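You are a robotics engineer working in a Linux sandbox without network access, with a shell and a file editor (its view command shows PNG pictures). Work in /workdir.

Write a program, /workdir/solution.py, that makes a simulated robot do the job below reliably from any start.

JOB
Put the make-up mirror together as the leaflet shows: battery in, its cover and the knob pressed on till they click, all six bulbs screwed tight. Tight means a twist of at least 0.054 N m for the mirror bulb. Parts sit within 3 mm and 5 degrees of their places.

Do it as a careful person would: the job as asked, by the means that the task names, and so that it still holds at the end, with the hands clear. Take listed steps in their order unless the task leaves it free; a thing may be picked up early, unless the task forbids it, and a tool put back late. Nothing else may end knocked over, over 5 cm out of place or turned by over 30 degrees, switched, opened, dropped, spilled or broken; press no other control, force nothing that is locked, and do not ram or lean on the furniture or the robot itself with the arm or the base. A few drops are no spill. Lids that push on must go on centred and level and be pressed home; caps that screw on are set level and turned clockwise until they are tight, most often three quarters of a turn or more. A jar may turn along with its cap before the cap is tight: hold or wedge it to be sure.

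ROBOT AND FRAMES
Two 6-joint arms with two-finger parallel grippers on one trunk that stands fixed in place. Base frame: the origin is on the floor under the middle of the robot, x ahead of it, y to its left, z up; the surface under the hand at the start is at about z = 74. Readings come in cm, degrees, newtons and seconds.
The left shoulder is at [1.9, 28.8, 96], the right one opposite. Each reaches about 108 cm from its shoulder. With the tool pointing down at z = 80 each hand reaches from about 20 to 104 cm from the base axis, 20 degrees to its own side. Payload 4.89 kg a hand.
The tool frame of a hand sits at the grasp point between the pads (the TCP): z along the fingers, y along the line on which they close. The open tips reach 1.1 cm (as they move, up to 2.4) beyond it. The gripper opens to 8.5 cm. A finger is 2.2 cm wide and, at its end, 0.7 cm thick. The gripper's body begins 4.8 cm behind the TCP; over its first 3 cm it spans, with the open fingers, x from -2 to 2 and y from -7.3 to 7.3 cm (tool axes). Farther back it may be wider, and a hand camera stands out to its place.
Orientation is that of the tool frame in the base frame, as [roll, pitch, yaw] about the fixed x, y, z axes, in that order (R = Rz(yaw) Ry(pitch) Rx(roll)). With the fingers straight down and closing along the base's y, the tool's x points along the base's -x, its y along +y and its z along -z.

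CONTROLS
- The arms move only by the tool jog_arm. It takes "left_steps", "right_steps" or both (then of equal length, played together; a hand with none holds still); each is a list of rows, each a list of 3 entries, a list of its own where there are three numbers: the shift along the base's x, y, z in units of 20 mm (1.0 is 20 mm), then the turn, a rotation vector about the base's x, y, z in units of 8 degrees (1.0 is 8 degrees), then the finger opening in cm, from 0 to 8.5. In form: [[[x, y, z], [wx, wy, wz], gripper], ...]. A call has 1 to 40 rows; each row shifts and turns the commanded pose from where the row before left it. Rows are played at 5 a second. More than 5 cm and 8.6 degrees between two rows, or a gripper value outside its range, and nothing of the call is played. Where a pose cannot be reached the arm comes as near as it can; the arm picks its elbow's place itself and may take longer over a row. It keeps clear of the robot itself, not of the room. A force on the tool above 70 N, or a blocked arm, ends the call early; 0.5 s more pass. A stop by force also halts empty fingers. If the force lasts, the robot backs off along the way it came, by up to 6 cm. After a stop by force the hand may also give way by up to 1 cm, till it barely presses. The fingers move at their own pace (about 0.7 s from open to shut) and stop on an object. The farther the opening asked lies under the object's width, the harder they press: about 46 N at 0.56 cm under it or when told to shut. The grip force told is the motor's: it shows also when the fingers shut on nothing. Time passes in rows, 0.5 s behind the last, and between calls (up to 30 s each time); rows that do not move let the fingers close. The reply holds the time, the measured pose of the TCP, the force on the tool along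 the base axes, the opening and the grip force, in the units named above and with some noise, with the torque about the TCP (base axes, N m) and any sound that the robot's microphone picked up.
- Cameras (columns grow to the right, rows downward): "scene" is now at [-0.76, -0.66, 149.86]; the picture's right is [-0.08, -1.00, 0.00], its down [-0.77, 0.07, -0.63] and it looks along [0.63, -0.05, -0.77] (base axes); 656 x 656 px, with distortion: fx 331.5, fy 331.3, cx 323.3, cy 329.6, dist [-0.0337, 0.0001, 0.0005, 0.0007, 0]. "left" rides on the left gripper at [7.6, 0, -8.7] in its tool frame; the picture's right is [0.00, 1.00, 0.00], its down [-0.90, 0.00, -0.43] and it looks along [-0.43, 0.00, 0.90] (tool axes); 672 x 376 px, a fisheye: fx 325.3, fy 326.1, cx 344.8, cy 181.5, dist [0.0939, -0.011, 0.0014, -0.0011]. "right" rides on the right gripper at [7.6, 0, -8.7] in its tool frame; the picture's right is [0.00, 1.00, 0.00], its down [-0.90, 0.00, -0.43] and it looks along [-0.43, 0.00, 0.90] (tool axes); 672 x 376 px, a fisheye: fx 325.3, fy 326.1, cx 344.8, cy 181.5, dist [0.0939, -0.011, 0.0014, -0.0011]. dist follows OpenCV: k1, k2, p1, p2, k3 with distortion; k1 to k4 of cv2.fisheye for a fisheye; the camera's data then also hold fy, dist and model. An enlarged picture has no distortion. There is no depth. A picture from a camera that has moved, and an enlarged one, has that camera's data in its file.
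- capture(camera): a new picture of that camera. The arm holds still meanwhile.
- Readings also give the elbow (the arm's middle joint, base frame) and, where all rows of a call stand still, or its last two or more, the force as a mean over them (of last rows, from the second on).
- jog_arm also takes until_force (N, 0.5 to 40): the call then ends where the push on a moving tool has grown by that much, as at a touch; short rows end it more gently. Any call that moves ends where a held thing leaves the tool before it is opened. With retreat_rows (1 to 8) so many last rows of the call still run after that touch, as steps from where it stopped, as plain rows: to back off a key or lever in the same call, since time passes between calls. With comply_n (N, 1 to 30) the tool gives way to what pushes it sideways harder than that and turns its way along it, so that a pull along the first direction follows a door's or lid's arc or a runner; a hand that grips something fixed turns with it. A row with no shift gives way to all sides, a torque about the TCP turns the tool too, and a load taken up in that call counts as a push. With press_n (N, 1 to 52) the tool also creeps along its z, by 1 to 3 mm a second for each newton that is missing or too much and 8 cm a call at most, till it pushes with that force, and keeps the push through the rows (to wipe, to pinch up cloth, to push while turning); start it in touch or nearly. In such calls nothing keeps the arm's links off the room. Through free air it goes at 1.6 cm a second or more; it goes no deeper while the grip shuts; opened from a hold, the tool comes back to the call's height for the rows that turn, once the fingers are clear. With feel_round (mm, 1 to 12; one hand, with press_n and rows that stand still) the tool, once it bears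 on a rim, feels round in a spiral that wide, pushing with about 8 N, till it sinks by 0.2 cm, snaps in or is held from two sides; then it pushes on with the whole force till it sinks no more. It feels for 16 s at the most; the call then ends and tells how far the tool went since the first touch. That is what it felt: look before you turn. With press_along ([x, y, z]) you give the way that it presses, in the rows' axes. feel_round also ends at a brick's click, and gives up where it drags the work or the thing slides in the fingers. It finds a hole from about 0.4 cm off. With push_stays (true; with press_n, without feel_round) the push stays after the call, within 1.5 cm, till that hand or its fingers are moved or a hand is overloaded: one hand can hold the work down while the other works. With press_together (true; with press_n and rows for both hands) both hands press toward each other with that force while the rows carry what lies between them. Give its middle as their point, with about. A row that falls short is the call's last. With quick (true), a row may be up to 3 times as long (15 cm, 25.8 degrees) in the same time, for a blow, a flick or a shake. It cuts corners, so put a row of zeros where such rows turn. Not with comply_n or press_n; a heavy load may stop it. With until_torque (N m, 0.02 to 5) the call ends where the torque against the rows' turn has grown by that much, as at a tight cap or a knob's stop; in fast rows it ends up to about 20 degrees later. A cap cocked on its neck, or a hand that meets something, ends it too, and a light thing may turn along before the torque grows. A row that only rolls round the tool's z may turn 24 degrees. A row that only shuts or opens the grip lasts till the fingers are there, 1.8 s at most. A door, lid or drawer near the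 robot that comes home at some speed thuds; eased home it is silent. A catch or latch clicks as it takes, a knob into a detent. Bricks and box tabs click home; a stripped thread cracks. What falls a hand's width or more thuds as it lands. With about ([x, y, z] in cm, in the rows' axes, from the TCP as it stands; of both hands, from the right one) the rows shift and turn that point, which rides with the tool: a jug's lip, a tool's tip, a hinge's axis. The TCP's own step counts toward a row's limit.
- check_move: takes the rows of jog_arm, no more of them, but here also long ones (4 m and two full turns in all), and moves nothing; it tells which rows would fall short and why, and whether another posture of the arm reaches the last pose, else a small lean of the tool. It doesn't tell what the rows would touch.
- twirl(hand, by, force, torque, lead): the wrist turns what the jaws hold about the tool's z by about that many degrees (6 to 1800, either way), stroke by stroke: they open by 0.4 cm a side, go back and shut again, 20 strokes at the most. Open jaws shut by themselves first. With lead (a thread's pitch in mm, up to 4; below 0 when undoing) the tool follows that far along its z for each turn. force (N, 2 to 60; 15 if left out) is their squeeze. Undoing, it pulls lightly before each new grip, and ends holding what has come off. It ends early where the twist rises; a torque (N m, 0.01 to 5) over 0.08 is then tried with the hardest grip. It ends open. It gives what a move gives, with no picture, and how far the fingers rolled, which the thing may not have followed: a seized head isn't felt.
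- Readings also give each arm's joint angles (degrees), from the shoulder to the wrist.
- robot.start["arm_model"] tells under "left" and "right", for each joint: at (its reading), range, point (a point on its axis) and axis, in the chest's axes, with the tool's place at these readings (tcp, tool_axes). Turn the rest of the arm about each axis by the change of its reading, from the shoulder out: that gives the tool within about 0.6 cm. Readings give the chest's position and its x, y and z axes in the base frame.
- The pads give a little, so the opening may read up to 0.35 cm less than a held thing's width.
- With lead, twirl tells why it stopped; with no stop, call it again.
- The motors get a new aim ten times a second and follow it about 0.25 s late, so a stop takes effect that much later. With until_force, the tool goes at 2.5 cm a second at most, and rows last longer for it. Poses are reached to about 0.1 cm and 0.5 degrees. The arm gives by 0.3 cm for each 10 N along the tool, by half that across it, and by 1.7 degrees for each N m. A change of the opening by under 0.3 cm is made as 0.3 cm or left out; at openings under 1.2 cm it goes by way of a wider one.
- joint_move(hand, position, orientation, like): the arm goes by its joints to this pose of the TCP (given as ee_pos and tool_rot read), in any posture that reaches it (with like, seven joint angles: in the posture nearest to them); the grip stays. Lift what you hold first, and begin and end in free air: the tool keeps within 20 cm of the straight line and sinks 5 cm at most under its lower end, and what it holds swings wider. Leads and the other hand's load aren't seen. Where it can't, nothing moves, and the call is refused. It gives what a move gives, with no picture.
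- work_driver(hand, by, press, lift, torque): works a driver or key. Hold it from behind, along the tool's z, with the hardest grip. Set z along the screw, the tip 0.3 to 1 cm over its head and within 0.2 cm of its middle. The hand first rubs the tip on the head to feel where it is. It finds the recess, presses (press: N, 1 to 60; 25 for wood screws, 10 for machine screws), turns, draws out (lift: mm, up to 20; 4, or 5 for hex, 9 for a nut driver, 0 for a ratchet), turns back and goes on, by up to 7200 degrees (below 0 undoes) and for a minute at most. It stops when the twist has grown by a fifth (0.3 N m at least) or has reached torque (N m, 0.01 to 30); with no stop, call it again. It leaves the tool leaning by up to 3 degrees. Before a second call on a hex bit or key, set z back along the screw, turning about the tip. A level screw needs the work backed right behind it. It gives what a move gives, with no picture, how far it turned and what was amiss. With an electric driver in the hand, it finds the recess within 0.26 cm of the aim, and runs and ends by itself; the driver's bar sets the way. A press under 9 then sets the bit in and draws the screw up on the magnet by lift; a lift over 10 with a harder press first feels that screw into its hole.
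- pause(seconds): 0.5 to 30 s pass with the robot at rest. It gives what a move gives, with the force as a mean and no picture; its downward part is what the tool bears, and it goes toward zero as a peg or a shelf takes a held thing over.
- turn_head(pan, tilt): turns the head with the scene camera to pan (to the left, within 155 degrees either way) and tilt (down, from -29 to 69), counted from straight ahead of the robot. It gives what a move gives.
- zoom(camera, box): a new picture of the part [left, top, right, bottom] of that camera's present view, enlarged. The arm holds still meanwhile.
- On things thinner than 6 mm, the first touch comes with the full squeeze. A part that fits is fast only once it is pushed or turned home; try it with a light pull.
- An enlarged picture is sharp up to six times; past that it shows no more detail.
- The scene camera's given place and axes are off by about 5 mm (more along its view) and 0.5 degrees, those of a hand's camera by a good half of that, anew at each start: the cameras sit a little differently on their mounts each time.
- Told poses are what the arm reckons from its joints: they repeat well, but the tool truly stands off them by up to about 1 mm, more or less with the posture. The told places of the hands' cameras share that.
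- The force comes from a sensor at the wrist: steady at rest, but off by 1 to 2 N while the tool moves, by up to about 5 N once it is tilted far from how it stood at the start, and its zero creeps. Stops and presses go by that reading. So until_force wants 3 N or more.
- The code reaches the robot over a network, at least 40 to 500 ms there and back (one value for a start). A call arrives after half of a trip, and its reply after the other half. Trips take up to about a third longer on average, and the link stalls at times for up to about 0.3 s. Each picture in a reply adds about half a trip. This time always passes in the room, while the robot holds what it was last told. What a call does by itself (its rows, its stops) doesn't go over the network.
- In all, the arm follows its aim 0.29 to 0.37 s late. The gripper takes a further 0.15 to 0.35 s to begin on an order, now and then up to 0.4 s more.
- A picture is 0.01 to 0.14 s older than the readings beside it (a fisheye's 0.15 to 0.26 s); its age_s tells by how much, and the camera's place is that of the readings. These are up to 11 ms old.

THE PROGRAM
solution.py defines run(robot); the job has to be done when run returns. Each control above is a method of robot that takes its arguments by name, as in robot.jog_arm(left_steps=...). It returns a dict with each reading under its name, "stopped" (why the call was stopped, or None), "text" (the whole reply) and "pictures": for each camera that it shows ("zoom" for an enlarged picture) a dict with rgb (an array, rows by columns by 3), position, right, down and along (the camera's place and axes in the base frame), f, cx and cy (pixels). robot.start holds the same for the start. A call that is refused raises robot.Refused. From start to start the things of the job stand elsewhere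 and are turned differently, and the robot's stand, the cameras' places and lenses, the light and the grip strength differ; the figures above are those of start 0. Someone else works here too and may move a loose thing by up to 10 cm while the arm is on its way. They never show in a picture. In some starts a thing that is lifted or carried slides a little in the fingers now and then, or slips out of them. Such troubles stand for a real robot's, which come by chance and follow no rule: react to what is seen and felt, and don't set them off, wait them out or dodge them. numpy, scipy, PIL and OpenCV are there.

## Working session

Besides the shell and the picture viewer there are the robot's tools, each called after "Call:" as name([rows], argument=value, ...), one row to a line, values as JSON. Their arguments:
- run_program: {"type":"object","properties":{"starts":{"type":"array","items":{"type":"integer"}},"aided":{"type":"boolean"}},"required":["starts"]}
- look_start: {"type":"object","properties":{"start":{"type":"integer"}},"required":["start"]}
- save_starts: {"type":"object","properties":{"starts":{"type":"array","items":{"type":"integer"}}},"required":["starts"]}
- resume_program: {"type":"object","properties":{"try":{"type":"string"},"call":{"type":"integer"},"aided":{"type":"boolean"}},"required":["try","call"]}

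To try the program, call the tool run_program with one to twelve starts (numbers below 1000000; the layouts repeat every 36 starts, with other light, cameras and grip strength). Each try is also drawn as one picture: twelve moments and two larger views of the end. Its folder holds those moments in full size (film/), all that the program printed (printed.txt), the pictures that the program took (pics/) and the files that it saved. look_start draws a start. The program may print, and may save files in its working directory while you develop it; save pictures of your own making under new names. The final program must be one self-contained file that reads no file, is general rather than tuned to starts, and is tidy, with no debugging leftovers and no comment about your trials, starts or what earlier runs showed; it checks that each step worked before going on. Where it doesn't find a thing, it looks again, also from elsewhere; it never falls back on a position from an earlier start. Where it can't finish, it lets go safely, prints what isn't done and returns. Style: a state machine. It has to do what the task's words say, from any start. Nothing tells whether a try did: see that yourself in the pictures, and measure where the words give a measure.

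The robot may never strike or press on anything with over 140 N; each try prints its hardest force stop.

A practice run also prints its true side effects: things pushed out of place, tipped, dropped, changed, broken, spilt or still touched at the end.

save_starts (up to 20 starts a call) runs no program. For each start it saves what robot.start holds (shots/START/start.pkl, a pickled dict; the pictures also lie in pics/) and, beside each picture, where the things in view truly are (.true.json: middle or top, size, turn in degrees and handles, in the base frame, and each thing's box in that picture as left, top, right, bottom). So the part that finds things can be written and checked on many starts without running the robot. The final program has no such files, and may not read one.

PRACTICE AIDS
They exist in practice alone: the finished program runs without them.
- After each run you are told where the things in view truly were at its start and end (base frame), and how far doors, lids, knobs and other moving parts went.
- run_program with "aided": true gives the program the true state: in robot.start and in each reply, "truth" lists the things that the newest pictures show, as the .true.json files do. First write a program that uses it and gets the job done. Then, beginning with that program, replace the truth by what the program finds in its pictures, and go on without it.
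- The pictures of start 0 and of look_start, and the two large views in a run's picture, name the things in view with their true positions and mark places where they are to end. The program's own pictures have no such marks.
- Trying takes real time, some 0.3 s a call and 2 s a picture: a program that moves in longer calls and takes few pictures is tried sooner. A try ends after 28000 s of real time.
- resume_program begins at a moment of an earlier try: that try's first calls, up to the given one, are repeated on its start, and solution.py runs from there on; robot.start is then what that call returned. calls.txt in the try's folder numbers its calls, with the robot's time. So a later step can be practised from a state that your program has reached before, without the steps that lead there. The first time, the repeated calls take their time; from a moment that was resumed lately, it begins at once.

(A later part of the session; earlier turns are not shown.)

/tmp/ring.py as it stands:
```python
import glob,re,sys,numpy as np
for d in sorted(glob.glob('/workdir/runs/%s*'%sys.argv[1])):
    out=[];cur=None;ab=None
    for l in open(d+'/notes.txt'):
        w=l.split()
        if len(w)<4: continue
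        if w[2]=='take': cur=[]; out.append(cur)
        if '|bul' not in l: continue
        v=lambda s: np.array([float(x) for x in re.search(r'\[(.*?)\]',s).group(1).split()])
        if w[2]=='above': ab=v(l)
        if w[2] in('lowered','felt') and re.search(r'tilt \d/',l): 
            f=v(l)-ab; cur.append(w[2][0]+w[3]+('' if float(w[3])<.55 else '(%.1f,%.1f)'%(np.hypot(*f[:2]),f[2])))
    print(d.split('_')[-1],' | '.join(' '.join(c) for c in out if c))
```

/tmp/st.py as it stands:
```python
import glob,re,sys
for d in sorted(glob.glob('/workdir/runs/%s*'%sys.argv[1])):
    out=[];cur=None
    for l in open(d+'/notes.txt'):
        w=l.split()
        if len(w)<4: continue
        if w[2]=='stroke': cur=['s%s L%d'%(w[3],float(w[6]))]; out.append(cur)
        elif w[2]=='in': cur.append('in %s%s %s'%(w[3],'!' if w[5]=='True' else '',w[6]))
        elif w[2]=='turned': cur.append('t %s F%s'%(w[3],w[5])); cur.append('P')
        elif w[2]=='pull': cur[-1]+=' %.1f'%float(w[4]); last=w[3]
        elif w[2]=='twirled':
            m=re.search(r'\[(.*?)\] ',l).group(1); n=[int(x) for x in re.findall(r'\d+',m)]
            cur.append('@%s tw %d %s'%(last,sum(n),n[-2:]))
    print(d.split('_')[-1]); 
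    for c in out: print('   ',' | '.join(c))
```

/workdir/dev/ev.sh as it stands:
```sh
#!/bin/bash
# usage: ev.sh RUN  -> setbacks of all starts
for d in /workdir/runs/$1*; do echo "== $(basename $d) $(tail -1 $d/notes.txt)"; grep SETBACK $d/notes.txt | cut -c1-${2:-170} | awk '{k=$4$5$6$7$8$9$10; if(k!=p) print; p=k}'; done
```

Call:
run_program(starts=[38,41,44,47,49,55,7,9,10,12,14,15], aided=true)

```text
start 38: the program ran to its end; ended at 793 s after 360 calls; force stops 0; side effects: none; picture: runs/020_start38/film.png
truly, at the start (base frame, cm): mirror battery middle [31.9, 1.5, 75.8], turned -114.0 degrees; mirror frame middle [45.0, 37.5, 78.7], turned -90.0 degrees; battery cover middle [40.5, -13.5, 76.0], turned -105.0 degrees; dimmer knob middle [32.7, 10.8, 75.6], turned -179.0 degrees; mirror bulb middle [33.1, -10.0, 76.5], turned -108.0 degrees; mirror bulb middle [36.9, -21.5, 76.5], turned 30.0 degrees; mirror bulb middle [52.9, -12.0, 76.5], turned -7.0 degrees; mirror bulb middle [60.7, 4.2, 76.5], turned -62.0 degrees; mirror bulb middle [58.8, -12.0, 76.5], turned 113.0 degrees; mirror bulb middle [60.0, -20.5, 76.5], turned -106.0 degrees; mirror leaflet middle [75.8, 13.5, 87.3], turned -91.0 degrees; mirror foot middle [49.5, 13.0, 77.4], turned -90.0 degrees; mirror parts board middle [45.5, 14.0, 76.0], turned -90.0 degrees
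truly, at the end (base frame, cm): mirror frame middle [45.0, 37.5, 78.7], turned -90.0 degrees; battery cover middle [46.5, 17.0, 77.7], turned -90.0 degrees; dimmer knob middle [46.6, 7.0, 77.5], turned -178.0 degrees; mirror bulb middle [47.5, -10.0, 77.8], turned -13.0 degrees; mirror bulb middle [47.5, -2.5, 77.8], turned -53.0 degrees; mirror bulb middle [56.0, -10.0, 77.8], turned 150.0 degrees; mirror bulb middle [39.3, 6.0, 76.5], turned 0.0 degrees; mirror bulb middle [47.5, -17.5, 77.8], turned -25.0 degrees; mirror bulb middle [56.0, -2.5, 77.8], turned -122.0 degrees
press_knob: the knob is not where it was
stand_bulbs: the bulb is not where it was
stand_bulbs: the bulb lies differently: the fingers met something
Not done: frame, bulb 1, bulb 2, bulb 3, bulb 4, bulb 5, bulb 6

start 41: the program ran to its end; ended at 1642 s after 605 calls; force stops 0; side effects: none; picture: runs/020_start41/film.png
truly, at the start (base frame, cm): mirror battery middle [54.9, 6.7, 75.7], turned 102.0 degrees; mirror frame middle [97.2, 26.5, 78.7], turned -135.0 degrees; battery cover middle [65.4, -8.6, 76.0], turned -46.0 degrees; dimmer knob middle [76.4, 22.3, 75.6], turned -91.0 degrees; mirror bulb middle [60.4, 2.9, 76.5], turned 105.0 degrees; mirror bulb middle [52.6, -15.4, 75.7], turned -45.0 degrees; mirror bulb middle [40.6, -10.8, 75.5], turned -9.0 degrees; mirror bulb middle [90.2, -8.5, 75.7], turned -56.0 degrees; mirror bulb middle [72.7, -23.9, 75.7], turned 16.0 degrees; mirror bulb middle [62.2, -23.9, 75.7], turned -53.0 degrees; mirror parts board middle [81.0, 9.5, 76.0], turned -135.0 degrees
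truly, at the end (base frame, cm): mirror frame middle [84.9, 4.2, 91.4], turned -135.0 degrees; battery cover middle [83.8, 10.9, 77.7], turned 45.0 degrees; dimmer knob middle [76.8, 3.8, 77.5], turned -107.0 degrees; mirror bulb middle [87.9, 12.0, 102.6], turned -135.0 degrees; mirror bulb middle [88.0, 11.9, 94.8], turned -138.0 degrees; mirror bulb middle [77.3, 1.1, 94.8], turned -134.0 degrees; mirror bulb middle [88.2, 11.7, 87.0], turned 44.0 degrees; mirror bulb middle [77.2, 1.2, 102.6], turned 57.0 degrees; mirror bulb middle [77.5, 0.9, 87.0], turned -104.0 degrees
stand_bulbs: the bulb lies differently from what was planned for
The mirror is put together.

start 44: the program ran to its end; ended at 1704 s after 575 calls; force stops 0; side effects: none; picture: runs/020_start44/film.png
truly, at the start (base frame, cm): mirror battery middle [58.5, -0.9, 75.8], turned 76.0 degrees; mirror frame middle [93.7, 30.0, 78.7], turned -135.0 degrees; battery cover middle [47.1, -4.1, 76.0], turned -136.0 degrees; dimmer knob middle [78.1, 22.4, 75.6], turned 54.0 degrees; mirror bulb middle [62.8, 14.3, 76.5], turned -70.0 degrees; mirror bulb middle [71.9, -24.5, 75.7], turned -172.0 degrees; mirror bulb middle [61.1, -10.0, 76.3], turned 22.0 degrees; mirror bulb middle [68.5, -4.0, 76.5], turned -60.0 degrees; mirror bulb middle [78.4, -23.8, 75.7], turned 146.0 degrees; mirror bulb middle [57.9, -18.1, 76.5], turned 136.0 degrees; mirror parts board middle [77.4, 13.1, 76.0], turned -135.0 degrees; mirror foot middle [79.6, 9.5, 77.4], turned -135.0 degrees
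truly, at the end (base frame, cm): mirror frame middle [81.4, 7.7, 91.4], turned -135.0 degrees; battery cover middle [80.3, 14.5, 77.7], turned -135.0 degrees; dimmer knob middle [73.2, 7.4, 77.5], turned 40.0 degrees; mirror bulb middle [73.8, 4.6, 94.8], turned -136.0 degrees; mirror bulb middle [84.3, 15.5, 102.6], turned 50.0 degrees; mirror bulb middle [84.5, 15.4, 94.8], turned -138.0 degrees; mirror bulb middle [84.6, 15.2, 87.0], turned -131.0 degrees; mirror bulb middle [73.6, 4.7, 102.6], turned 49.0 degrees; mirror bulb middle [73.9, 4.4, 87.0], turned 41.0 degrees
The mirror is put together.

start 47: the program ran to its end; ended at 1197 s after 477 calls; force stops 0; side effects: none; picture: runs/020_start47/film.png
truly, at the start (base frame, cm): mirror battery middle [35.5, 55.6, 75.8], turned -134.0 degrees; mirror frame middle [50.0, 77.5, 78.7], turned -90.0 degrees; battery cover middle [38.3, 17.2, 75.9], turned -28.0 degrees; dimmer knob middle [43.6, 52.4, 75.6], turned -132.0 degrees; mirror bulb middle [46.8, 36.6, 76.5], turned 14.0 degrees; mirror bulb middle [46.6, 19.7, 76.5], turned -92.0 degrees; mirror bulb middle [56.5, 22.4, 76.5], turned 141.0 degrees; mirror bulb middle [65.0, 47.7, 76.5], turned -39.0 degrees; mirror bulb middle [56.0, 28.3, 76.5], turned -72.0 degrees; mirror bulb middle [44.0, 27.0, 76.5], turned -108.0 degrees; mirror foot middle [54.5, 53.0, 77.4], turned -90.0 degrees; mirror parts board middle [50.5, 54.0, 76.0], turned -90.0 degrees; mirror leaflet middle [80.6, 54.0, 87.3], turned -88.0 degrees
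truly, at the end (base frame, cm): mirror frame middle [57.3, 53.0, 91.4], turned -90.0 degrees; battery cover middle [51.6, 56.9, 77.7], turned 90.0 degrees; dimmer knob middle [51.6, 46.9, 77.5], turned -141.0 degrees; mirror bulb middle [54.2, 60.6, 94.9], turned -89.0 degrees; mirror bulb middle [53.6, 45.4, 94.9], turned 90.0 degrees; mirror bulb middle [61.1, 29.9, 77.8], turned -92.0 degrees; mirror bulb middle [61.0, 37.6, 77.8], turned 73.0 degrees; mirror bulb middle [54.2, 60.6, 87.1], turned -89.0 degrees; mirror bulb middle [54.3, 45.4, 87.1], turned -86.0 degrees; mirror foot middle [54.6, 53.0, 77.4], turned -90.0 degrees; mirror parts board middle [50.5, 54.0, 76.0], turned -90.0 degrees; mirror leaflet middle [80.6, 54.0, 87.3], turned -88.0 degrees
screw_bulbs: the left hand was stopped on its way: a pose was out of reach
screw_bulbs: the left hand was stopped on its way: a pose was out of reach
screw_bulbs: the left hand was stopped on its way: a pose was out of reach
finish: the left hand was stopped on its way: a pose was out of reach
Not done: bulb 4, bulb 5, bulb 6

start 49: the program ran to its end; ended at 1652 s after 593 calls; force stops 0; side effects: none; picture: runs/020_start49/film.png
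truly, at the start (base frame, cm): mirror battery middle [38.4, 42.4, 75.8], turned -18.0 degrees; mirror frame middle [45.0, 82.5, 78.7], turned -90.0 degrees; battery cover middle [33.0, 34.2, 76.0], turned -15.0 degrees; dimmer knob middle [29.7, 63.2, 75.6], turned -103.0 degrees; mirror bulb middle [36.8, 55.7, 76.5], turned -39.0 degrees; mirror bulb middle [38.1, 23.5, 76.5], turned 27.0 degrees; mirror bulb middle [63.4, 29.3, 75.7], turned 163.0 degrees; mirror bulb middle [62.5, 36.3, 75.7], turned -24.0 degrees; mirror bulb middle [59.3, 19.3, 75.5], turned -91.0 degrees; mirror bulb middle [48.2, 11.3, 75.5], turned 179.0 degrees; mirror foot middle [49.5, 58.0, 77.4], turned -90.0 degrees; mirror parts board middle [45.5, 59.0, 76.0], turned -90.0 degrees
truly, at the end (base frame, cm): mirror frame middle [56.3, 58.0, 91.4], turned -89.0 degrees; battery cover middle [50.6, 62.0, 77.7], turned 90.0 degrees; dimmer knob middle [50.7, 52.0, 77.5], turned -134.0 degrees; mirror bulb middle [53.0, 65.6, 94.8], turned -88.0 degrees; mirror bulb middle [53.2, 65.6, 87.0], turned -89.0 degrees; mirror bulb middle [53.0, 50.4, 102.6], turned -90.0 degrees; mirror bulb middle [53.3, 50.4, 87.0], turned -87.0 degrees; mirror bulb middle [52.9, 65.6, 102.6], turned 91.0 degrees; mirror bulb middle [53.2, 50.4, 94.8], turned -89.0 degrees
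stand_bulbs: the bulb lies differently: the fingers met something
The mirror is put together.

start 55: the program ran to its end; ended at 1755 s after 620 calls; force stops 0; side effects: none; picture: runs/020_start55/film.png
truly, at the start (base frame, cm): mirror battery middle [80.4, 16.7, 75.8], turned -82.0 degrees; mirror frame middle [97.2, 19.4, 78.7], turned -135.0 degrees; battery cover middle [47.1, -18.1, 75.8], turned -11.0 degrees; dimmer knob middle [74.2, 5.0, 75.6], turned -178.0 degrees; mirror bulb middle [62.7, 7.5, 76.5], turned 56.0 degrees; mirror bulb middle [60.9, -35.3, 75.5], turned -164.0 degrees; mirror bulb middle [62.6, -19.2, 76.5], turned -113.0 degrees; mirror bulb middle [94.7, -4.1, 76.5], turned 143.0 degrees; mirror bulb middle [56.0, -7.3, 76.5], turned 113.0 degrees; mirror bulb middle [58.7, -24.9, 76.5], turned 69.0 degrees; mirror parts board middle [81.0, 2.5, 76.0], turned -135.0 degrees; mirror foot middle [83.1, -1.1, 77.4], turned -135.0 degrees; mirror leaflet middle [100.5, -20.1, 87.3], turned -135.0 degrees
truly, at the end (base frame, cm): mirror frame middle [84.8, -2.8, 91.4], turned -134.0 degrees; battery cover middle [83.6, 3.9, 77.7], turned 46.0 degrees; dimmer knob middle [76.7, -3.3, 77.5], turned -173.0 degrees; mirror bulb middle [77.1, -5.8, 102.6], turned 144.0 degrees; mirror bulb middle [77.4, -6.1, 87.0], turned 47.0 degrees; mirror bulb middle [88.0, 4.8, 87.0], turned 44.0 degrees; mirror bulb middle [77.2, -6.0, 94.8], turned -132.0 degrees; mirror bulb middle [87.8, 4.9, 94.8], turned 47.0 degrees; mirror bulb middle [87.7, 5.1, 102.6], turned -133.0 degrees
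stand_bulbs: the bulb is not where it was
The mirror is put together.

start 7: the program ran to its end; ended at 1618 s after 600 calls; force stops 0; side effects: none; picture: runs/020_start7/film.png
truly, at the start (base frame, cm): mirror battery middle [57.7, 17.6, 75.6], turned -161.0 degrees; mirror frame middle [97.2, 33.6, 78.7], turned -135.0 degrees; battery cover middle [71.2, -18.9, 75.8], turned -75.0 degrees; dimmer knob middle [74.1, 18.2, 75.6], turned 179.0 degrees; mirror bulb middle [75.0, 28.2, 76.5], turned 66.0 degrees; mirror bulb middle [56.9, -3.9, 76.5], turned 67.0 degrees; mirror bulb middle [48.5, -3.5, 75.7], turned 169.0 degrees; mirror bulb middle [76.6, -8.5, 76.5], turned -73.0 degrees; mirror bulb middle [67.1, -10.4, 76.7], turned 64.0 degrees; mirror bulb middle [53.9, -9.7, 75.7], turned 58.0 degrees
truly, at the end (base frame, cm): mirror frame middle [84.9, 11.2, 91.4], turned -135.0 degrees; battery cover middle [83.8, 18.0, 77.7], turned -135.0 degrees; dimmer knob middle [76.7, 10.9, 77.5], turned 176.0 degrees; mirror bulb middle [87.9, 18.9, 102.6], turned 47.0 degrees; mirror bulb middle [88.1, 18.7, 87.0], turned 43.0 degrees; mirror bulb middle [77.4, 7.9, 87.0], turned -131.0 degrees; mirror bulb middle [77.3, 8.0, 94.8], turned 46.0 degrees; mirror bulb middle [77.2, 8.1, 102.6], turned -138.0 degrees; mirror bulb middle [88.0, 18.8, 94.8], turned 148.0 degrees
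press_knob: the knob is not where it was
screw_bulbs: the bulb lies differently from what was planned for
The mirror is put together.

start 9: the program ran to its end; ended at 1820 s after 635 calls; force stops 0; side effects: none; picture: runs/020_start9/film.png
truly, at the start (base frame, cm): mirror battery middle [39.1, 19.9, 75.8], turned 152.0 degrees; mirror frame middle [50.0, 42.5, 78.7], turned -90.0 degrees; battery cover middle [69.1, -17.0, 75.7], turned -47.0 degrees; dimmer knob middle [45.4, -1.9, 75.6], turned -100.0 degrees; mirror bulb middle [46.1, 3.5, 76.5], turned -41.0 degrees; mirror bulb middle [49.9, -17.9, 75.7], turned 7.0 degrees; mirror bulb middle [56.4, -19.4, 75.7], turned 95.0 degrees; mirror bulb middle [64.3, 27.0, 76.5], turned -106.0 degrees; mirror bulb middle [74.9, -12.0, 75.7], turned 138.0 degrees; mirror bulb middle [36.7, -23.0, 75.7], turned 32.0 degrees; mirror foot middle [54.5, 18.0, 77.4], turned -90.0 degrees; mirror parts board middle [50.5, 19.0, 76.0], turned -90.0 degrees; mirror leaflet middle [79.5, 23.4, 87.3], turned -90.0 degrees
truly, at the end (base frame, cm): mirror frame middle [57.1, 18.0, 91.4], turned -90.0 degrees; battery cover middle [51.5, 22.0, 77.7], turned -90.0 degrees; dimmer knob middle [51.6, 12.0, 77.5], turned -90.0 degrees; mirror bulb middle [53.6, 25.6, 102.6], turned 28.0 degrees; mirror bulb middle [53.9, 10.4, 94.8], turned -92.0 degrees; mirror bulb middle [54.1, 10.4, 87.0], turned 93.0 degrees; mirror bulb middle [54.1, 25.6, 87.0], turned -85.0 degrees; mirror bulb middle [53.7, 10.4, 102.6], turned 90.0 degrees; mirror bulb middle [53.8, 25.6, 94.8], turned 95.0 degrees
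The mirror is put together.

start 10: the program ran to its end; ended at 1660 s after 609 calls; force stops 0; side effects: none; picture: runs/020_start10/film.png
truly, at the start (base frame, cm): mirror battery middle [72.2, 22.5, 75.8], turned 111.0 degrees; mirror frame middle [97.2, 26.5, 78.7], turned -135.0 degrees; battery cover middle [47.6, -9.8, 75.9], turned -70.0 degrees; dimmer knob middle [63.6, 2.5, 75.6], turned 123.0 degrees; mirror bulb middle [67.1, 18.1, 76.5], turned 93.0 degrees; mirror bulb middle [57.4, -1.1, 76.5], turned 55.0 degrees; mirror bulb middle [70.4, -21.0, 76.5], turned 73.0 degrees; mirror bulb middle [74.9, -16.8, 76.5], turned 74.0 degrees; mirror bulb middle [71.9, -34.4, 75.7], turned 118.0 degrees; mirror bulb middle [53.0, -18.8, 75.7], turned -71.0 degrees; mirror parts board middle [81.0, 9.5, 76.0], turned -135.0 degrees; mirror foot middle [83.1, 6.0, 77.4], turned -135.0 degrees
truly, at the end (base frame, cm): mirror frame middle [84.9, 4.2, 91.4], turned -135.0 degrees; battery cover middle [83.9, 10.9, 77.7], turned 46.0 degrees; dimmer knob middle [76.8, 3.8, 77.5], turned 128.0 degrees; mirror bulb middle [87.9, 12.0, 102.6], turned -136.0 degrees; mirror bulb middle [88.0, 11.8, 94.8], turned -141.0 degrees; mirror bulb middle [88.2, 11.7, 87.0], turned -135.0 degrees; mirror bulb middle [77.3, 1.0, 94.8], turned 46.0 degrees; mirror bulb middle [77.5, 0.9, 87.0], turned -138.0 degrees; mirror bulb middle [77.2, 1.2, 102.6], turned 51.0 degrees
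The mirror is put together.

start 12: the program ran to its end; ended at 1595 s after 597 calls; force stops 0; side effects: none; picture: runs/020_start12/film.png
truly, at the start (base frame, cm): mirror battery middle [60.7, 2.2, 75.8], turned 91.0 degrees; mirror frame middle [97.2, 26.5, 78.7], turned -135.0 degrees; battery cover middle [56.6, -6.2, 76.0], turned 168.0 degrees; dimmer knob middle [50.6, 2.7, 75.4], turned -179.0 degrees; mirror bulb middle [69.2, 8.6, 76.5], turned -85.0 degrees; mirror bulb middle [43.7, -19.1, 75.7], turned 20.0 degrees; mirror bulb middle [62.9, -11.6, 76.5], turned -84.0 degrees; mirror bulb middle [87.4, -10.4, 75.7], turned -8.0 degrees; mirror bulb middle [71.4, -14.9, 77.8], turned -135.0 degrees; mirror bulb middle [59.0, -29.0, 75.5], turned 103.0 degrees; mirror parts board middle [81.0, 9.5, 76.0], turned -135.0 degrees; mirror foot middle [83.1, 6.0, 77.4], turned -135.0 degrees
truly, at the end (base frame, cm): mirror frame middle [85.0, 4.2, 91.4], turned -135.0 degrees; battery cover middle [83.9, 10.9, 77.7], turned -135.0 degrees; dimmer knob middle [76.8, 3.8, 77.5], turned 103.0 degrees; mirror bulb middle [88.1, 11.9, 94.8], turned 45.0 degrees; mirror bulb middle [77.5, 0.9, 87.0], turned -131.0 degrees; mirror bulb middle [88.2, 11.7, 87.0], turned -133.0 degrees; mirror bulb middle [77.2, 1.2, 102.6], turned 49.0 degrees; mirror bulb middle [77.4, 1.1, 94.8], turned -134.0 degrees; mirror bulb middle [87.9, 12.0, 102.6], turned 45.0 degrees
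stand_bulbs: the bulb lies differently from what was planned for
stand_bulbs: the bulb lies differently: the fingers met something
stand_bulbs: the bulb did not stay in its place
The mirror is put together.

start 14: the program ran to its end; ended at 306 s after 140 calls; force stops 0; side effects: none; picture: runs/020_start14/film.png
truly, at the start (base frame, cm): mirror battery middle [38.1, 48.7, 75.8], turned 138.0 degrees; mirror frame middle [45.0, 82.5, 78.7], turned -90.0 degrees; battery cover middle [33.0, 34.4, 76.0], turned 14.0 degrees; dimmer knob middle [37.8, 64.0, 75.6], turned -84.0 degrees; mirror bulb middle [33.7, 57.4, 76.5], turned 118.0 degrees; mirror bulb middle [52.9, 30.2, 76.5], turned 114.0 degrees; mirror bulb middle [40.5, 22.1, 75.7], turned -114.0 degrees; mirror bulb middle [53.0, 39.2, 76.5], turned 67.0 degrees; mirror bulb middle [49.9, 20.3, 75.5], turned -79.0 degrees; mirror bulb middle [72.0, 25.2, 75.7], turned 153.0 degrees; mirror foot middle [49.5, 58.0, 77.4], turned -90.0 degrees; mirror parts board middle [45.5, 59.0, 76.0], turned -90.0 degrees; mirror leaflet middle [75.4, 61.1, 87.3], turned -93.0 degrees
truly, at the end (base frame, cm): mirror battery middle [46.5, 62.1, 77.6], turned 90.0 degrees; mirror frame middle [45.0, 82.5, 78.7], turned -90.0 degrees; battery cover middle [46.5, 62.0, 77.7], turned 90.0 degrees; dimmer knob middle [46.5, 52.0, 77.5], turned -114.0 degrees; mirror bulb middle [33.0, 57.8, 76.5], turned 148.0 degrees; mirror bulb middle [52.8, 30.9, 76.5], turned 98.0 degrees; mirror bulb middle [47.4, 27.5, 77.8], turned -100.0 degrees; mirror bulb middle [53.1, 40.0, 76.5], turned 86.0 degrees; mirror bulb middle [49.9, 20.3, 75.5], turned -79.0 degrees; mirror bulb middle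 [72.0, 25.2, 75.7], turned 153.0 degrees
stand_bulbs: the left hand was stopped on its way: a pose was out of reach
stand_bulbs: the left hand was stopped on its way: a pose was out of reach
stand_bulbs: the left hand was stopped on its way: a pose was out of reach
Not done: frame, bulb 1, bulb 2, bulb 3, bulb 4, bulb 5, bulb 6

start 15: the program ran to its end; ended at 743 s after 346 calls; force stops 0; side effects: none; picture: runs/020_start15/film.png
truly, at the start (base frame, cm): mirror battery middle [79.8, 27.0, 75.8], turned 54.0 degrees; mirror frame middle [104.3, 33.6, 78.7], turned -135.0 degrees; battery cover middle [73.3, -22.9, 75.2], turned -33.0 degrees; dimmer knob middle [84.4, 21.3, 75.6], turned 85.0 degrees; mirror bulb middle [85.3, 31.6, 76.5], turned 65.0 degrees; mirror bulb middle [52.7, -9.5, 75.5], turned -14.0 degrees; mirror bulb middle [61.6, -23.0, 75.7], turned -129.0 degrees; mirror bulb middle [88.5, -6.9, 75.7], turned -115.0 degrees; mirror bulb middle [72.4, -9.2, 76.5], turned -153.0 degrees; mirror bulb middle [63.2, -11.9, 75.7], turned 130.0 degrees; mirror parts board middle [88.0, 16.6, 76.0], turned -135.0 degrees; mirror foot middle [90.2, 13.1, 77.4], turned -135.0 degrees
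truly, at the end (base frame, cm): mirror frame middle [104.4, 33.5, 78.7], turned -135.0 degrees; battery cover middle [90.9, 18.0, 77.7], turned 45.0 degrees; dimmer knob middle [83.8, 10.9, 77.5], turned 70.0 degrees; mirror bulb middle [77.8, 3.5, 77.8], turned 25.0 degrees; mirror bulb middle [72.6, -1.7, 77.8], turned 34.0 degrees; mirror bulb middle [67.1, -7.1, 77.8], turned 117.0 degrees; mirror bulb middle [83.8, -2.5, 77.8], turned 172.0 degrees; mirror bulb middle [73.3, -13.1, 77.8], turned 122.0 degrees; mirror bulb middle [78.6, -7.8, 77.8], turned -139.0 degrees
raise_frame: the frame lies differently from what was planned for
raise_frame: the frame could not be brought into its place
recover: the frame could not be brought into its place
Not done: frame, bulb 1, bulb 2, bulb 3, bulb 4, bulb 5, bulb 6
```

```bash
cd /workdir; dev/ev.sh 020 150; grep -h "stopped" runs/020_*/notes.txt | grep -v SETBACK | cut -c1-260 | awk '{k=$5$6$7$8$9$10$11$12$13$14$15$16$17$18$19$20$21$22$23; if(!(k in s)) print; s[k]=1}' | head -20
```

```text
== 020_start10 1660 c609 end cpu 52
== 020_start12 1595 c597 end cpu 49
348 c172 SETBACK stand_bulbs the bulb lies differently from what was planned for
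368 c180 SETBACK stand_bulbs the bulb lies differently: the fingers met something
424 c206 SETBACK stand_bulbs the bulb did not stay in its place
== 020_start14 306 c140 end cpu 37
274 c127 SETBACK stand_bulbs the left hand was stopped on its way: a pose was out of reach
== 020_start15 743 c346 end cpu 58
654 c304 SETBACK raise_frame the frame lies differently from what was planned for
677 c316 SETBACK raise_frame the frame could not be brought into its place
677 c316 SETBACK recover the frame could not be brought into its place
685 c319 SETBACK recover the frame had to be set down
694 c324 SETBACK raise_frame the frame cannot be reached
== 020_start38 792 c360 end cpu 46
171 c79 SETBACK press_knob the knob is not where it was
518 c232 SETBACK stand_bulbs the bulb is not where it was
577 c259 SETBACK stand_bulbs the bulb lies differently: the fingers met something
== 020_start41 1641 c605 end cpu 51
252 c124 SETBACK stand_bulbs the bulb lies differently from what was planned for
== 020_start44 1703 c575 end cpu 51
== 020_start47 1196 c477 end cpu 47
833 c352 SETBACK screw_bulbs the left hand was stopped on its way: a pose was out of reach
== 020_start49 1651 c593 end cpu 55
343 c163 SETBACK stand_bulbs the bulb lies differently: the fingers met something
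== 020_start55 1755 c620 end cpu 51
525 c234 SETBACK stand_bulbs the bulb is not where it was
== 020_start7 1618 c600 end cpu 56
172 c91 SETBACK press_knob the knob is not where it was
898 c369 SETBACK screw_bulbs the bulb lies differently from what was planned for
== 020_start9 1819 c635 end cpu 55
378 c183 stopped stopped in row 2 (right hand): it sank and bears again, or is held from two sides; the commanded pose is now the measured one []
513 c240 stopped stopped in row 2 (left hand): it sank and bears again, or is held from two sides; the commanded pose is now the measured one []
274 c127 stopped None ["left hand out of reach, approached as far as the arm can: row 26 (row 26: the arm would meet the robot's body; short by 0.4 cm and 1.0 degrees)"]
276 c128 stopped None ["left hand out of reach, approached as far as the arm can: row 1 (row 1: the arm would meet the robot's body; short by 0.7 cm and 1.0 degrees)"]
833 c352 stopped None ["left hand out of reach, approached as far as the arm can: row 30 (row 30: the arm would meet the robot's body; short by 0.5 cm and 0.0 degrees)"]
```

```bash
cd /workdir && python /tmp/ring.py 020; python /tmp/st.py 020 | cut -c1-120 | grep -E "start|P( [-0-9.]+){5}"; grep -h followed runs/020_*/notes.txt
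```

```text
start10
    s4 L330 | in 0.73 -0.07 | t 0.90 F0.17 | P -0.1 0.0 0.2 0.2 0.2 0.3 0.4
    s4 L330 | in 0.60 1.85 | t 0.84 F1.39 | P -0.6 -0.2 0.3 1.0 1.5 2.4 | @0.05 tw 628 [28, 0]
start12
start14
start15
start38
start41
start44
start47
start49
start55
start7
start9
1313 c504 followed -0.82Traceback (most recent call last):
  File "/tmp/ring.py", line 12, in <module>
    f=v(l)-ab; cur.append(w[2][0]+w[3]+('' if float(w[3])<.55 else '(%.1f,%.1f)'%(np.hypot(*f[:2]),f[2])))
      ~~~~^~~
ValueError: operands could not be broadcast together with shapes (6,) (3,) 
```

```bash
cd /workdir && wc -l dev/src/*.py && cat dev/src/a_geom.py
```

```text
   352 dev/src/a_geom.py
   146 dev/src/b_kit.py
   248 dev/src/c_plan.py
   351 dev/src/d_see.py
   173 dev/src/da_find.py
   123 dev/src/e_arms.py
   552 dev/src/f_work.py
   205 dev/src/g_job.py
  2150 total
"""Puts the make-up mirror together: battery, cover, knob, frame and six bulbs.

Lengths are in cm, angles in degrees, poses are 4 x 4 matrices in the base frame.
"""
from dataclasses import dataclass, replace
from itertools import product

import cv2
import numpy as np
from scipy.sparse.csgraph import dijkstra
from scipy.spatial import ConvexHull
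from scipy.spatial.transform import Rotation

HANDS = ('left', 'right')
OTHER = {'left': 'right', 'right': 'left'}
X, Y, Z = np.eye(3)


# ---------------------------------------------------------------- poses

def unit(v):
    v = np.asarray(v, float)
    return v / np.maximum(np.linalg.norm(v, axis=-1, keepdims=True), 1e-12)


def motion(delta):
    """Pose from a shift and a rotation vector; takes one or many."""
    delta = np.asarray(delta, float)
    T = np.zeros(delta.shape[:-1] + (4, 4))
    T[..., :3, :3] = Rotation.from_rotvec(delta[..., 3:], degrees=True).as_matrix()
    T[..., :3, 3] = delta[..., :3]
    T[..., 3, 3] = 1
    return T


def shift(x, y, z):
    return motion([x, y, z, 0, 0, 0])


def turn(axis, angle):
    return motion(np.r_[0, 0, 0, np.multiply(axis, angle)])


def pose_of(point, z_axis, x_hint):
    z = unit(z_axis)
    x = unit(x_hint - z * np.dot(x_hint, z))
    T = shift(*point)
    T[:3, :3] = np.c_[x, np.cross(z, x), z]
    return T


def inverse(T):
    return np.linalg.inv(T)


def moved(T, points):
    """Points given in the frame T, in the frame that T is given in."""
    return np.asarray(points, float) @ np.swapaxes(T[..., :3, :3], -1, -2) + (
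        T[:3, 3] if T.ndim == 2 else T[..., None, :3, 3])


def step_between(A, B):
    """Shift and rotation vector, along the base axes, that lead from A to B."""
    spin = Rotation.from_matrix(B[..., :3, :3] @ np.swapaxes(A[..., :3, :3], -1, -2))
    return np.concatenate([B[..., :3, 3] - A[..., :3, 3], spin.as_rotvec(degrees=True)], -1)


def stepped(T, step):
    out = motion(step) @ shift(*-T[:3, 3]) @ T
    out[..., :3, 3] += T[:3, 3]
    return out


def distance(A, B):
    return float(np.linalg.norm(A[:3, 3] - B[:3, 3]))


def angle_between(u, v):
    return float(np.degrees(np.arccos(np.clip(unit(u) @ unit(v), -1, 1))))


def yaw_of(T):
    return float(np.degrees(np.arctan2(T[1, 0], T[0, 0])))


# ---------------------------------------------------------------- the arms

SIDE = {'left': -1.0, 'right': 1.0}
SHOULDER = {'left': np.array([6.0, 42.0, 96.0]), 'right': np.array([6.0, -42.0, 96.0])}
UPPER_ARM, FOREARM, WRIST_OFFSET, WRIST_LINK, TOOL_LENGTH = 42.5, 39.2, 13.4, 10.0, 24.2
# The joints' ranges, less a margin at their ends and at the stretched elbow.
WORK_RANGE = np.array([[-130, 130], [-85, 106], [9, 162], [-60, 267], [-153, 153], [-168, 168]], float)
PARKS = [np.array([a, -24.0, 82.0, 64.0, 90.0, a]) for a in (-20.0, 10.0, -55.0, 35.0)]


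def arm_axes(hand, swing):
    """Directions along and across the plane in which the arm folds."""
    zero = np.zeros_like(swing)
    return (np.stack([np.cos(swing), SIDE[hand] * np.sin(swing), zero], -1),
            np.stack([-np.sin(swing), SIDE[hand] * np.cos(swing), zero], -1))


def in_plane(ahead, pitch):
    return np.sin(pitch)[:, None] * ahead + np.cos(pitch)[:, None] * Z


def forward(hand, q):
    """Tool poses for rows of joint angles, and the two ends of each of the arm's links."""
    swing, lift, bend, nod, wag, roll = np.radians(np.atleast_2d(q)).T
    ahead, across = arm_axes(hand, swing)
    pitch = lift + bend - nod + np.pi / 2
    shoulder = np.broadcast_to(SHOULDER[hand], ahead.shape)
    elbow = shoulder + UPPER_ARM * in_plane(ahead, lift)
    wrist = elbow + FOREARM * in_plane(ahead, lift + bend)
    link = in_plane(ahead, pitch)
    knee = wrist + WRIST_OFFSET * across
    centre = knee + WRIST_LINK * link
    z = np.cos(wag)[:, None] * across + np.sin(wag)[:, None] * in_plane(ahead, pitch + np.pi / 2)
    x = -np.cos(roll)[:, None] * link - SIDE[hand] * np.sin(roll)[:, None] * np.cross(z, link)
    T = np.zeros((len(z), 4, 4))
    T[:, :3] = np.stack([x, np.cross(z, x), z, centre + TOOL_LENGTH * z], -1)
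    T[:, 3, 3] = 1
    links = [(shoulder - 12 * Z, shoulder + 2 * Z),
             (shoulder + 3.8 * across, shoulder + 15.8 * across),
             (shoulder + 13.8 * across, elbow + 13.8 * across),
             (elbow + 2.7 * across, elbow + 14.7 * across),
             (elbow + 0.7 * across, wrist + 0.7 * across),
             (wrist - 1.3 * across, wrist + 12.7 * across),
             (knee - link, centre + link),
             (centre - z, centre + 9 * z)]
    return T, links


def backward(hand, T, wrist_sign):
    """Joint angles for many tool poses with the wrist bent one way; NaN where out of reach."""
    T = np.reshape(T, (-1, 4, 4))
    z = T[:, :3, 2]
    centre = T[:, :3, 3] - TOOL_LENGTH * z - SHOULDER[hand]
    with np.errstate(invalid='ignore'):
        swing = (np.arctan2(SIDE[hand] * centre[:, 1], centre[:, 0])
                 - np.arcsin(WRIST_OFFSET / np.hypot(centre[:, 0], centre[:, 1])))
        ahead, across = arm_axes(hand, swing)
        wag = wrist_sign * np.arccos(np.clip((z * across).sum(1), -1, 1))
        pitch = np.arctan2(wrist_sign * (z * ahead).sum(1), wrist_sign * z[:, 2]) - np.pi / 2
        out = (centre * ahead).sum(1) - WRIST_LINK * np.sin(pitch)
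        up = centre[:, 2] - WRIST_LINK * np.cos(pitch)
        bend = np.arccos((out ** 2 + up ** 2 - UPPER_ARM ** 2 - FOREARM ** 2) / (2 * UPPER_ARM * FOREARM))
    lift = np.arctan2(out, up) - np.arctan2(FOREARM * np.sin(bend), UPPER_ARM + FOREARM * np.cos(bend))
    link = in_plane(ahead, pitch)
    x = T[:, :3, 0]
    roll = np.arctan2(-SIDE[hand] * (x * np.cross(z, link)).sum(1), -(x * link).sum(1))
    q = np.degrees(np.stack([swing, lift, bend, lift + bend + np.pi / 2 - pitch, wag, roll], -1))
    q[:, 3] = (q[:, 3] + 76) % 360 - 76
    return q


def workable(q):
    with np.errstate(invalid='ignore'):
        return ((q >= WORK_RANGE[:, 0]) & (q <= WORK_RANGE[:, 1])).all(-1)


def tip_reach(opening):
    """How far the fingertips stand out beyond the TCP."""
    return np.sqrt(5.75 ** 2 - (opening / 2 - 0.55) ** 2) - 3.3


LINK_RADII = (6.0, 6.0, 5.0, 5.5, 3.8, 4.0, 4.0, 4.0)
LINK_BALLS = (3, 3, 9, 3, 10, 4, 4, 4)
LINK_OF_BALL = np.repeat(np.arange(8), LINK_BALLS)
BALL_RADII = np.repeat(LINK_RADII, LINK_BALLS)


def link_balls(links):
    return np.concatenate([a[:, None] + np.linspace(0, 1, n)[:, None] * (b - a)[:, None]
                           for (a, b), n in zip(links, LINK_BALLS)], 1)


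def gripper_balls(opening):
    """Balls (x, y, z, radius) in the tool frame that wrap fingers, body and camera."""
    tip, pad = tip_reach(opening), opening / 2
    finger = [(x, pad + 0.36, tip - back, 0.52) for x in (-0.75, 0, 0.75) for back in (0.36, 1.2)]
    finger += [(x, pad + 0.65, tip - 2.3, 0.85) for x in (-0.5, 0.5)]
    finger += [(x, pad + 1.1, tip - 3.9, 1.25) for x in (-0.7, 0.7)]
    finger += [(0, pad + 2.3, tip - 4.3, 1.15), (0, pad / 2 + 4.15, tip / 2 - 5.65, 1.3),
               (0, 5.9, -7.0, 1.4), (0, 2.2, -7.0, 2.5), (-4.3, 1.0, -9.2, 1.8), (8.0, 0.9, -9.5, 2.5)]
    body = [(0, 0, -10.0, 4.35), (0, 0, -13.0, 4.35), (-4.3, 0, -11.0, 1.8),
            (7.6, 0, -11.0, 2.5), (5.2, 0, -12.0, 1.6)]
    finger = np.array(finger)
    return np.vstack([finger, finger * [1, -1, 1, 1], body])


# ---------------------------------------------------------------- keeping clear

def block(centre, size, radius=0.0):
    """A box with rounded edges: its pose, the half sizes of its core and the rounding."""
    return shift(*centre), np.maximum(np.divide(size, 2.0) - radius, 0), radius


def placed(T, blocks):
    return [(T @ pose, half, radius) for pose, half, radius in blocks]


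def balls_of(blocks):
    """Balls that stand for blocks while they are carried."""
    balls = []
    for pose, half, radius in blocks:
        grid = [np.linspace(-h, h, int(np.ceil(h / 1.6)) + 1) for h in half]
        balls += [(*point, radius + 0.1) for point in moved(pose, list(product(*grid)))]
    return np.array(balls)


def block_gaps(points, blocks):
    """Distance from each point to the nearest of the blocks."""
    flat = points.reshape(-1, 3).astype(np.float32)
    gaps = np.full(len(flat), np.inf, np.float32)
    for pose, half, radius in blocks:
        over = np.abs((flat - pose[:3, 3].astype(np.float32)) @ pose[:3, :3].astype(np.float32))
        over -= half.astype(np.float32)
        inside = np.minimum(np.maximum(np.maximum(over[:, 0], over[:, 1]), over[:, 2]), 0)
        np.maximum(over, 0, out=over)
        np.minimum(gaps, np.sqrt(np.einsum('ij,ij->i', over, over)) + inside - np.float32(radius), out=gaps)
    return gaps.reshape(points.shape[:-1])


def ball_gap(a, a_radii, b, b_radii):
    """Smallest gap between two sets of balls, for each row of the first."""
    squares = (a * a).sum(-1)[..., :, None] + (b * b).sum(-1)[..., None, :] - 2 * a @ np.swapaxes(b, -1, -2)
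    return (np.sqrt(np.maximum(squares, 0)) - a_radii[:, None] - b_radii).min((-1, -2))


ROBOT_BLOCKS = [block((1.5, 0, 70), (29, 112, 19.6)), block((-9.5, 0, 115), (11, 11, 80), 5.5),
                block((-5, 0, 152), (22, 22, 16), 6)]


class Space:
    """The room that one arm has, with the other arm standing still."""

    def __init__(self, hand, blocks, other_q, opening, load=()):
        self.hand, self.blocks = hand, ROBOT_BLOCKS + blocks
        self.tool = gripper_balls(opening)
        if load:
            balls = balls_of(load)
            balls[:, 3] += 0.06 * np.linalg.norm(balls[:, :3], axis=1)      # it may tilt between the pads
            self.tool = np.vstack([self.tool, balls])
        T, links = forward(OTHER[hand], other_q)
        gripper = gripper_balls(8.5)
        self.other = np.vstack([link_balls(links)[0], moved(T[0], gripper[:, :3])])
        self.other_radii = np.r_[BALL_RADII, gripper[:, 3]]

    def gaps(self, q):
        """Spare room at each row of joint angles; below zero the arm comes too close."""
        T, links = forward(self.hand, q)
        arm = link_balls(links)
        balls = np.concatenate([arm, moved(T, self.tool[:, :3])], 1)
        radii = np.r_[BALL_RADII, self.tool[:, 3]]
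        link = np.r_[LINK_OF_BALL, np.full(len(self.tool), 8)]

        def own(near, far):
            return ball_gap(balls[:, near], radii[near], balls[:, far], radii[far])

        free = link >= 2
        room = block_gaps(balls[:, free], self.blocks) - (radii + 1.6 * (link < 8))[free]
        # The arm's own links are known exactly, so a little spare room between them counts as much.
        folded = np.minimum(own(link >= 5, link <= 2) - 3.3, own(link == 8, (link == 3) | (link == 4)) - 2.6)
        return np.min([room.min(1), np.maximum(folded, 3 * folded),
                       ball_gap(balls, radii, self.other, self.other_radii) - 3.5], 0)

    def rate(self, stations, wrist_sign, slack=0.0):
        """For sequences of tool poses (n, k, 4, 4): the least spare room, and the joint angles."""
        n, k = stations.shape[:2]
        q = backward(self.hand, stations, wrist_sign).reshape(n, k, 6)
        with np.errstate(invalid='ignore'):
            good = (workable(q) & (np.abs(q[..., 4]) > 7)).all(1)
            good &= (np.abs(np.diff(q, axis=1)) < 60).all((1, 2))
        room = np.full(n, -np.inf)
        for i in range(k):
            if good.any():
                gaps = self.gaps(q[good, i]) + slack
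                room[good] = gaps if i == 0 else np.minimum(room[good], gaps)
                good &= room >= 0
        return room, q

    def route(self, start, goal):
        """Joint angles to pass through, in straight lines, from start to goal; None if there is no way."""
        ends = np.array([start, goal])
        end_room = np.minimum(self.gaps(ends) - 0.15, 1.0)
        if end_room[1] < -0.6:
            return None
        if self.line_is_free(start, goal, end_room):
            return ends
        rng = np.random.default_rng(0)
        for spread in (12, 28, 50):
            nodes = np.vstack([ends, self.waypoints(ends, spread, rng)])
            room = np.r_[end_room, np.ones(len(nodes) - 2)]
            tcp = forward(self.hand, nodes)[0][:, :3, 3]
            cost = (np.linalg.norm((nodes[:, None] - nodes) * [1, 1, 1, 0.5, 0.5, 0.3], axis=-1)
                    + np.linalg.norm(tcp[:, None] - tcp, axis=-1) + 4)
            known = set()
            for _ in range(400):
                length, before = dijkstra(cost, indices=1, return_predecessors=True)
                if not np.isfinite(length[0]):
                    break
                chain = [0]
                while chain[-1] != 1:
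                    chain.append(before[chain[-1]])
                for i, j in zip(chain, chain[1:]):
                    if (i, j) not in known and not self.line_is_free(nodes[i], nodes[j], room[[i, j]]):
                        cost[i, j] = cost[j, i] = np.inf
                        break
                    known.add((i, j))
                else:
                    return nodes[chain]
        return None

    def way_out(self, q, narrower):
        """The nearest joint angles above, behind or beside these that are free in a narrower space too, or None."""
        T = forward(self.hand, q)[0][0]
        homeward = unit((SHOULDER[self.hand] - T[:3, 3]) * (1, 1, 0))
        ways = sorted(product((0, 2, 4, 7, 11), (0, 3, 6), (0, 0.7), (0, 3.5, -3.5)),
                      key=lambda way: way[0] * (1 + way[2]) + way[1] + 3 * abs(way[3]))
        tools = np.array([shift(*(up * (Z + home * homeward))) @ T @ shift(aside, 0, -back)
                          for up, back, home, aside in ways])
        nodes = np.vstack([q, backward(self.hand, tools[1:], np.sign(q[4]))])
        nodes = nodes[workable(nodes)]
        nodes = nodes[np.abs(nodes - q).max(1) < 45]
        room = np.array([min(self.gaps(q)[0] - 0.15, 0.3), 0.3])
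        gaps = narrower.gaps(nodes) if len(nodes) else np.zeros(0)
        clear = [*nodes[gaps > 1.15], *nodes[(gaps > 0.3) & (gaps <= 1.15)]]
        return next((node for node in clear if self.line_is_free(q, node, room, 0.35)), None)

    def waypoints(self, ends, spread, rng):
        """Free postures above and behind the two ends, and around the line between them."""
        found = [PARKS[0]]
        for q, T in zip(ends, forward(self.hand, ends)[0]):
            near = [shift(0, 0, up) @ T @ shift(0, 0, -back) for up in (0, 4, 10, 22) for back in (0, 5, 12)]
            found += list(backward(self.hand, np.array(near[1:]), np.sign(q[4])))
        share = rng.uniform(0, 1, (120, 1)) + rng.normal(0, spread / 100, (120, 6))
        around = ends[0] + np.clip(share, 0, 1) * (ends[1] - ends[0])
        around += rng.normal(0, spread, (120, 6)) * [0.6, 0.5, 0.6, 1, 1, 1] - [0, spread / 3, 0, 0, 0, 0]
        nodes = np.vstack([found, around])
        nodes = nodes[workable(nodes)]
        nodes = nodes[np.abs(nodes[:, 4]) > 16]
        return nodes[self.gaps(nodes) > 1.2][:70]

    def line_is_free(self, a, b, end_room, most=1.0):
        travel = np.abs(b - a) @ [1.5, 1.4, 1.0, 0.5, 0.4, 0.25]
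        share = np.linspace(0, 1, int(travel / 2.0) + 3)
        # The room asked for grows from what the ends have to `most`.
        wanted = np.minimum(np.minimum(end_room[0] + 0.08 * travel * share,
                                       end_room[1] + 0.08 * travel * (1 - share)), most)
        q = a + share[:, None] * (b - a)
        return all((self.gaps(q[part]) >= wanted[part]).all() for part in (slice(2, None, 5), slice(None)))
```

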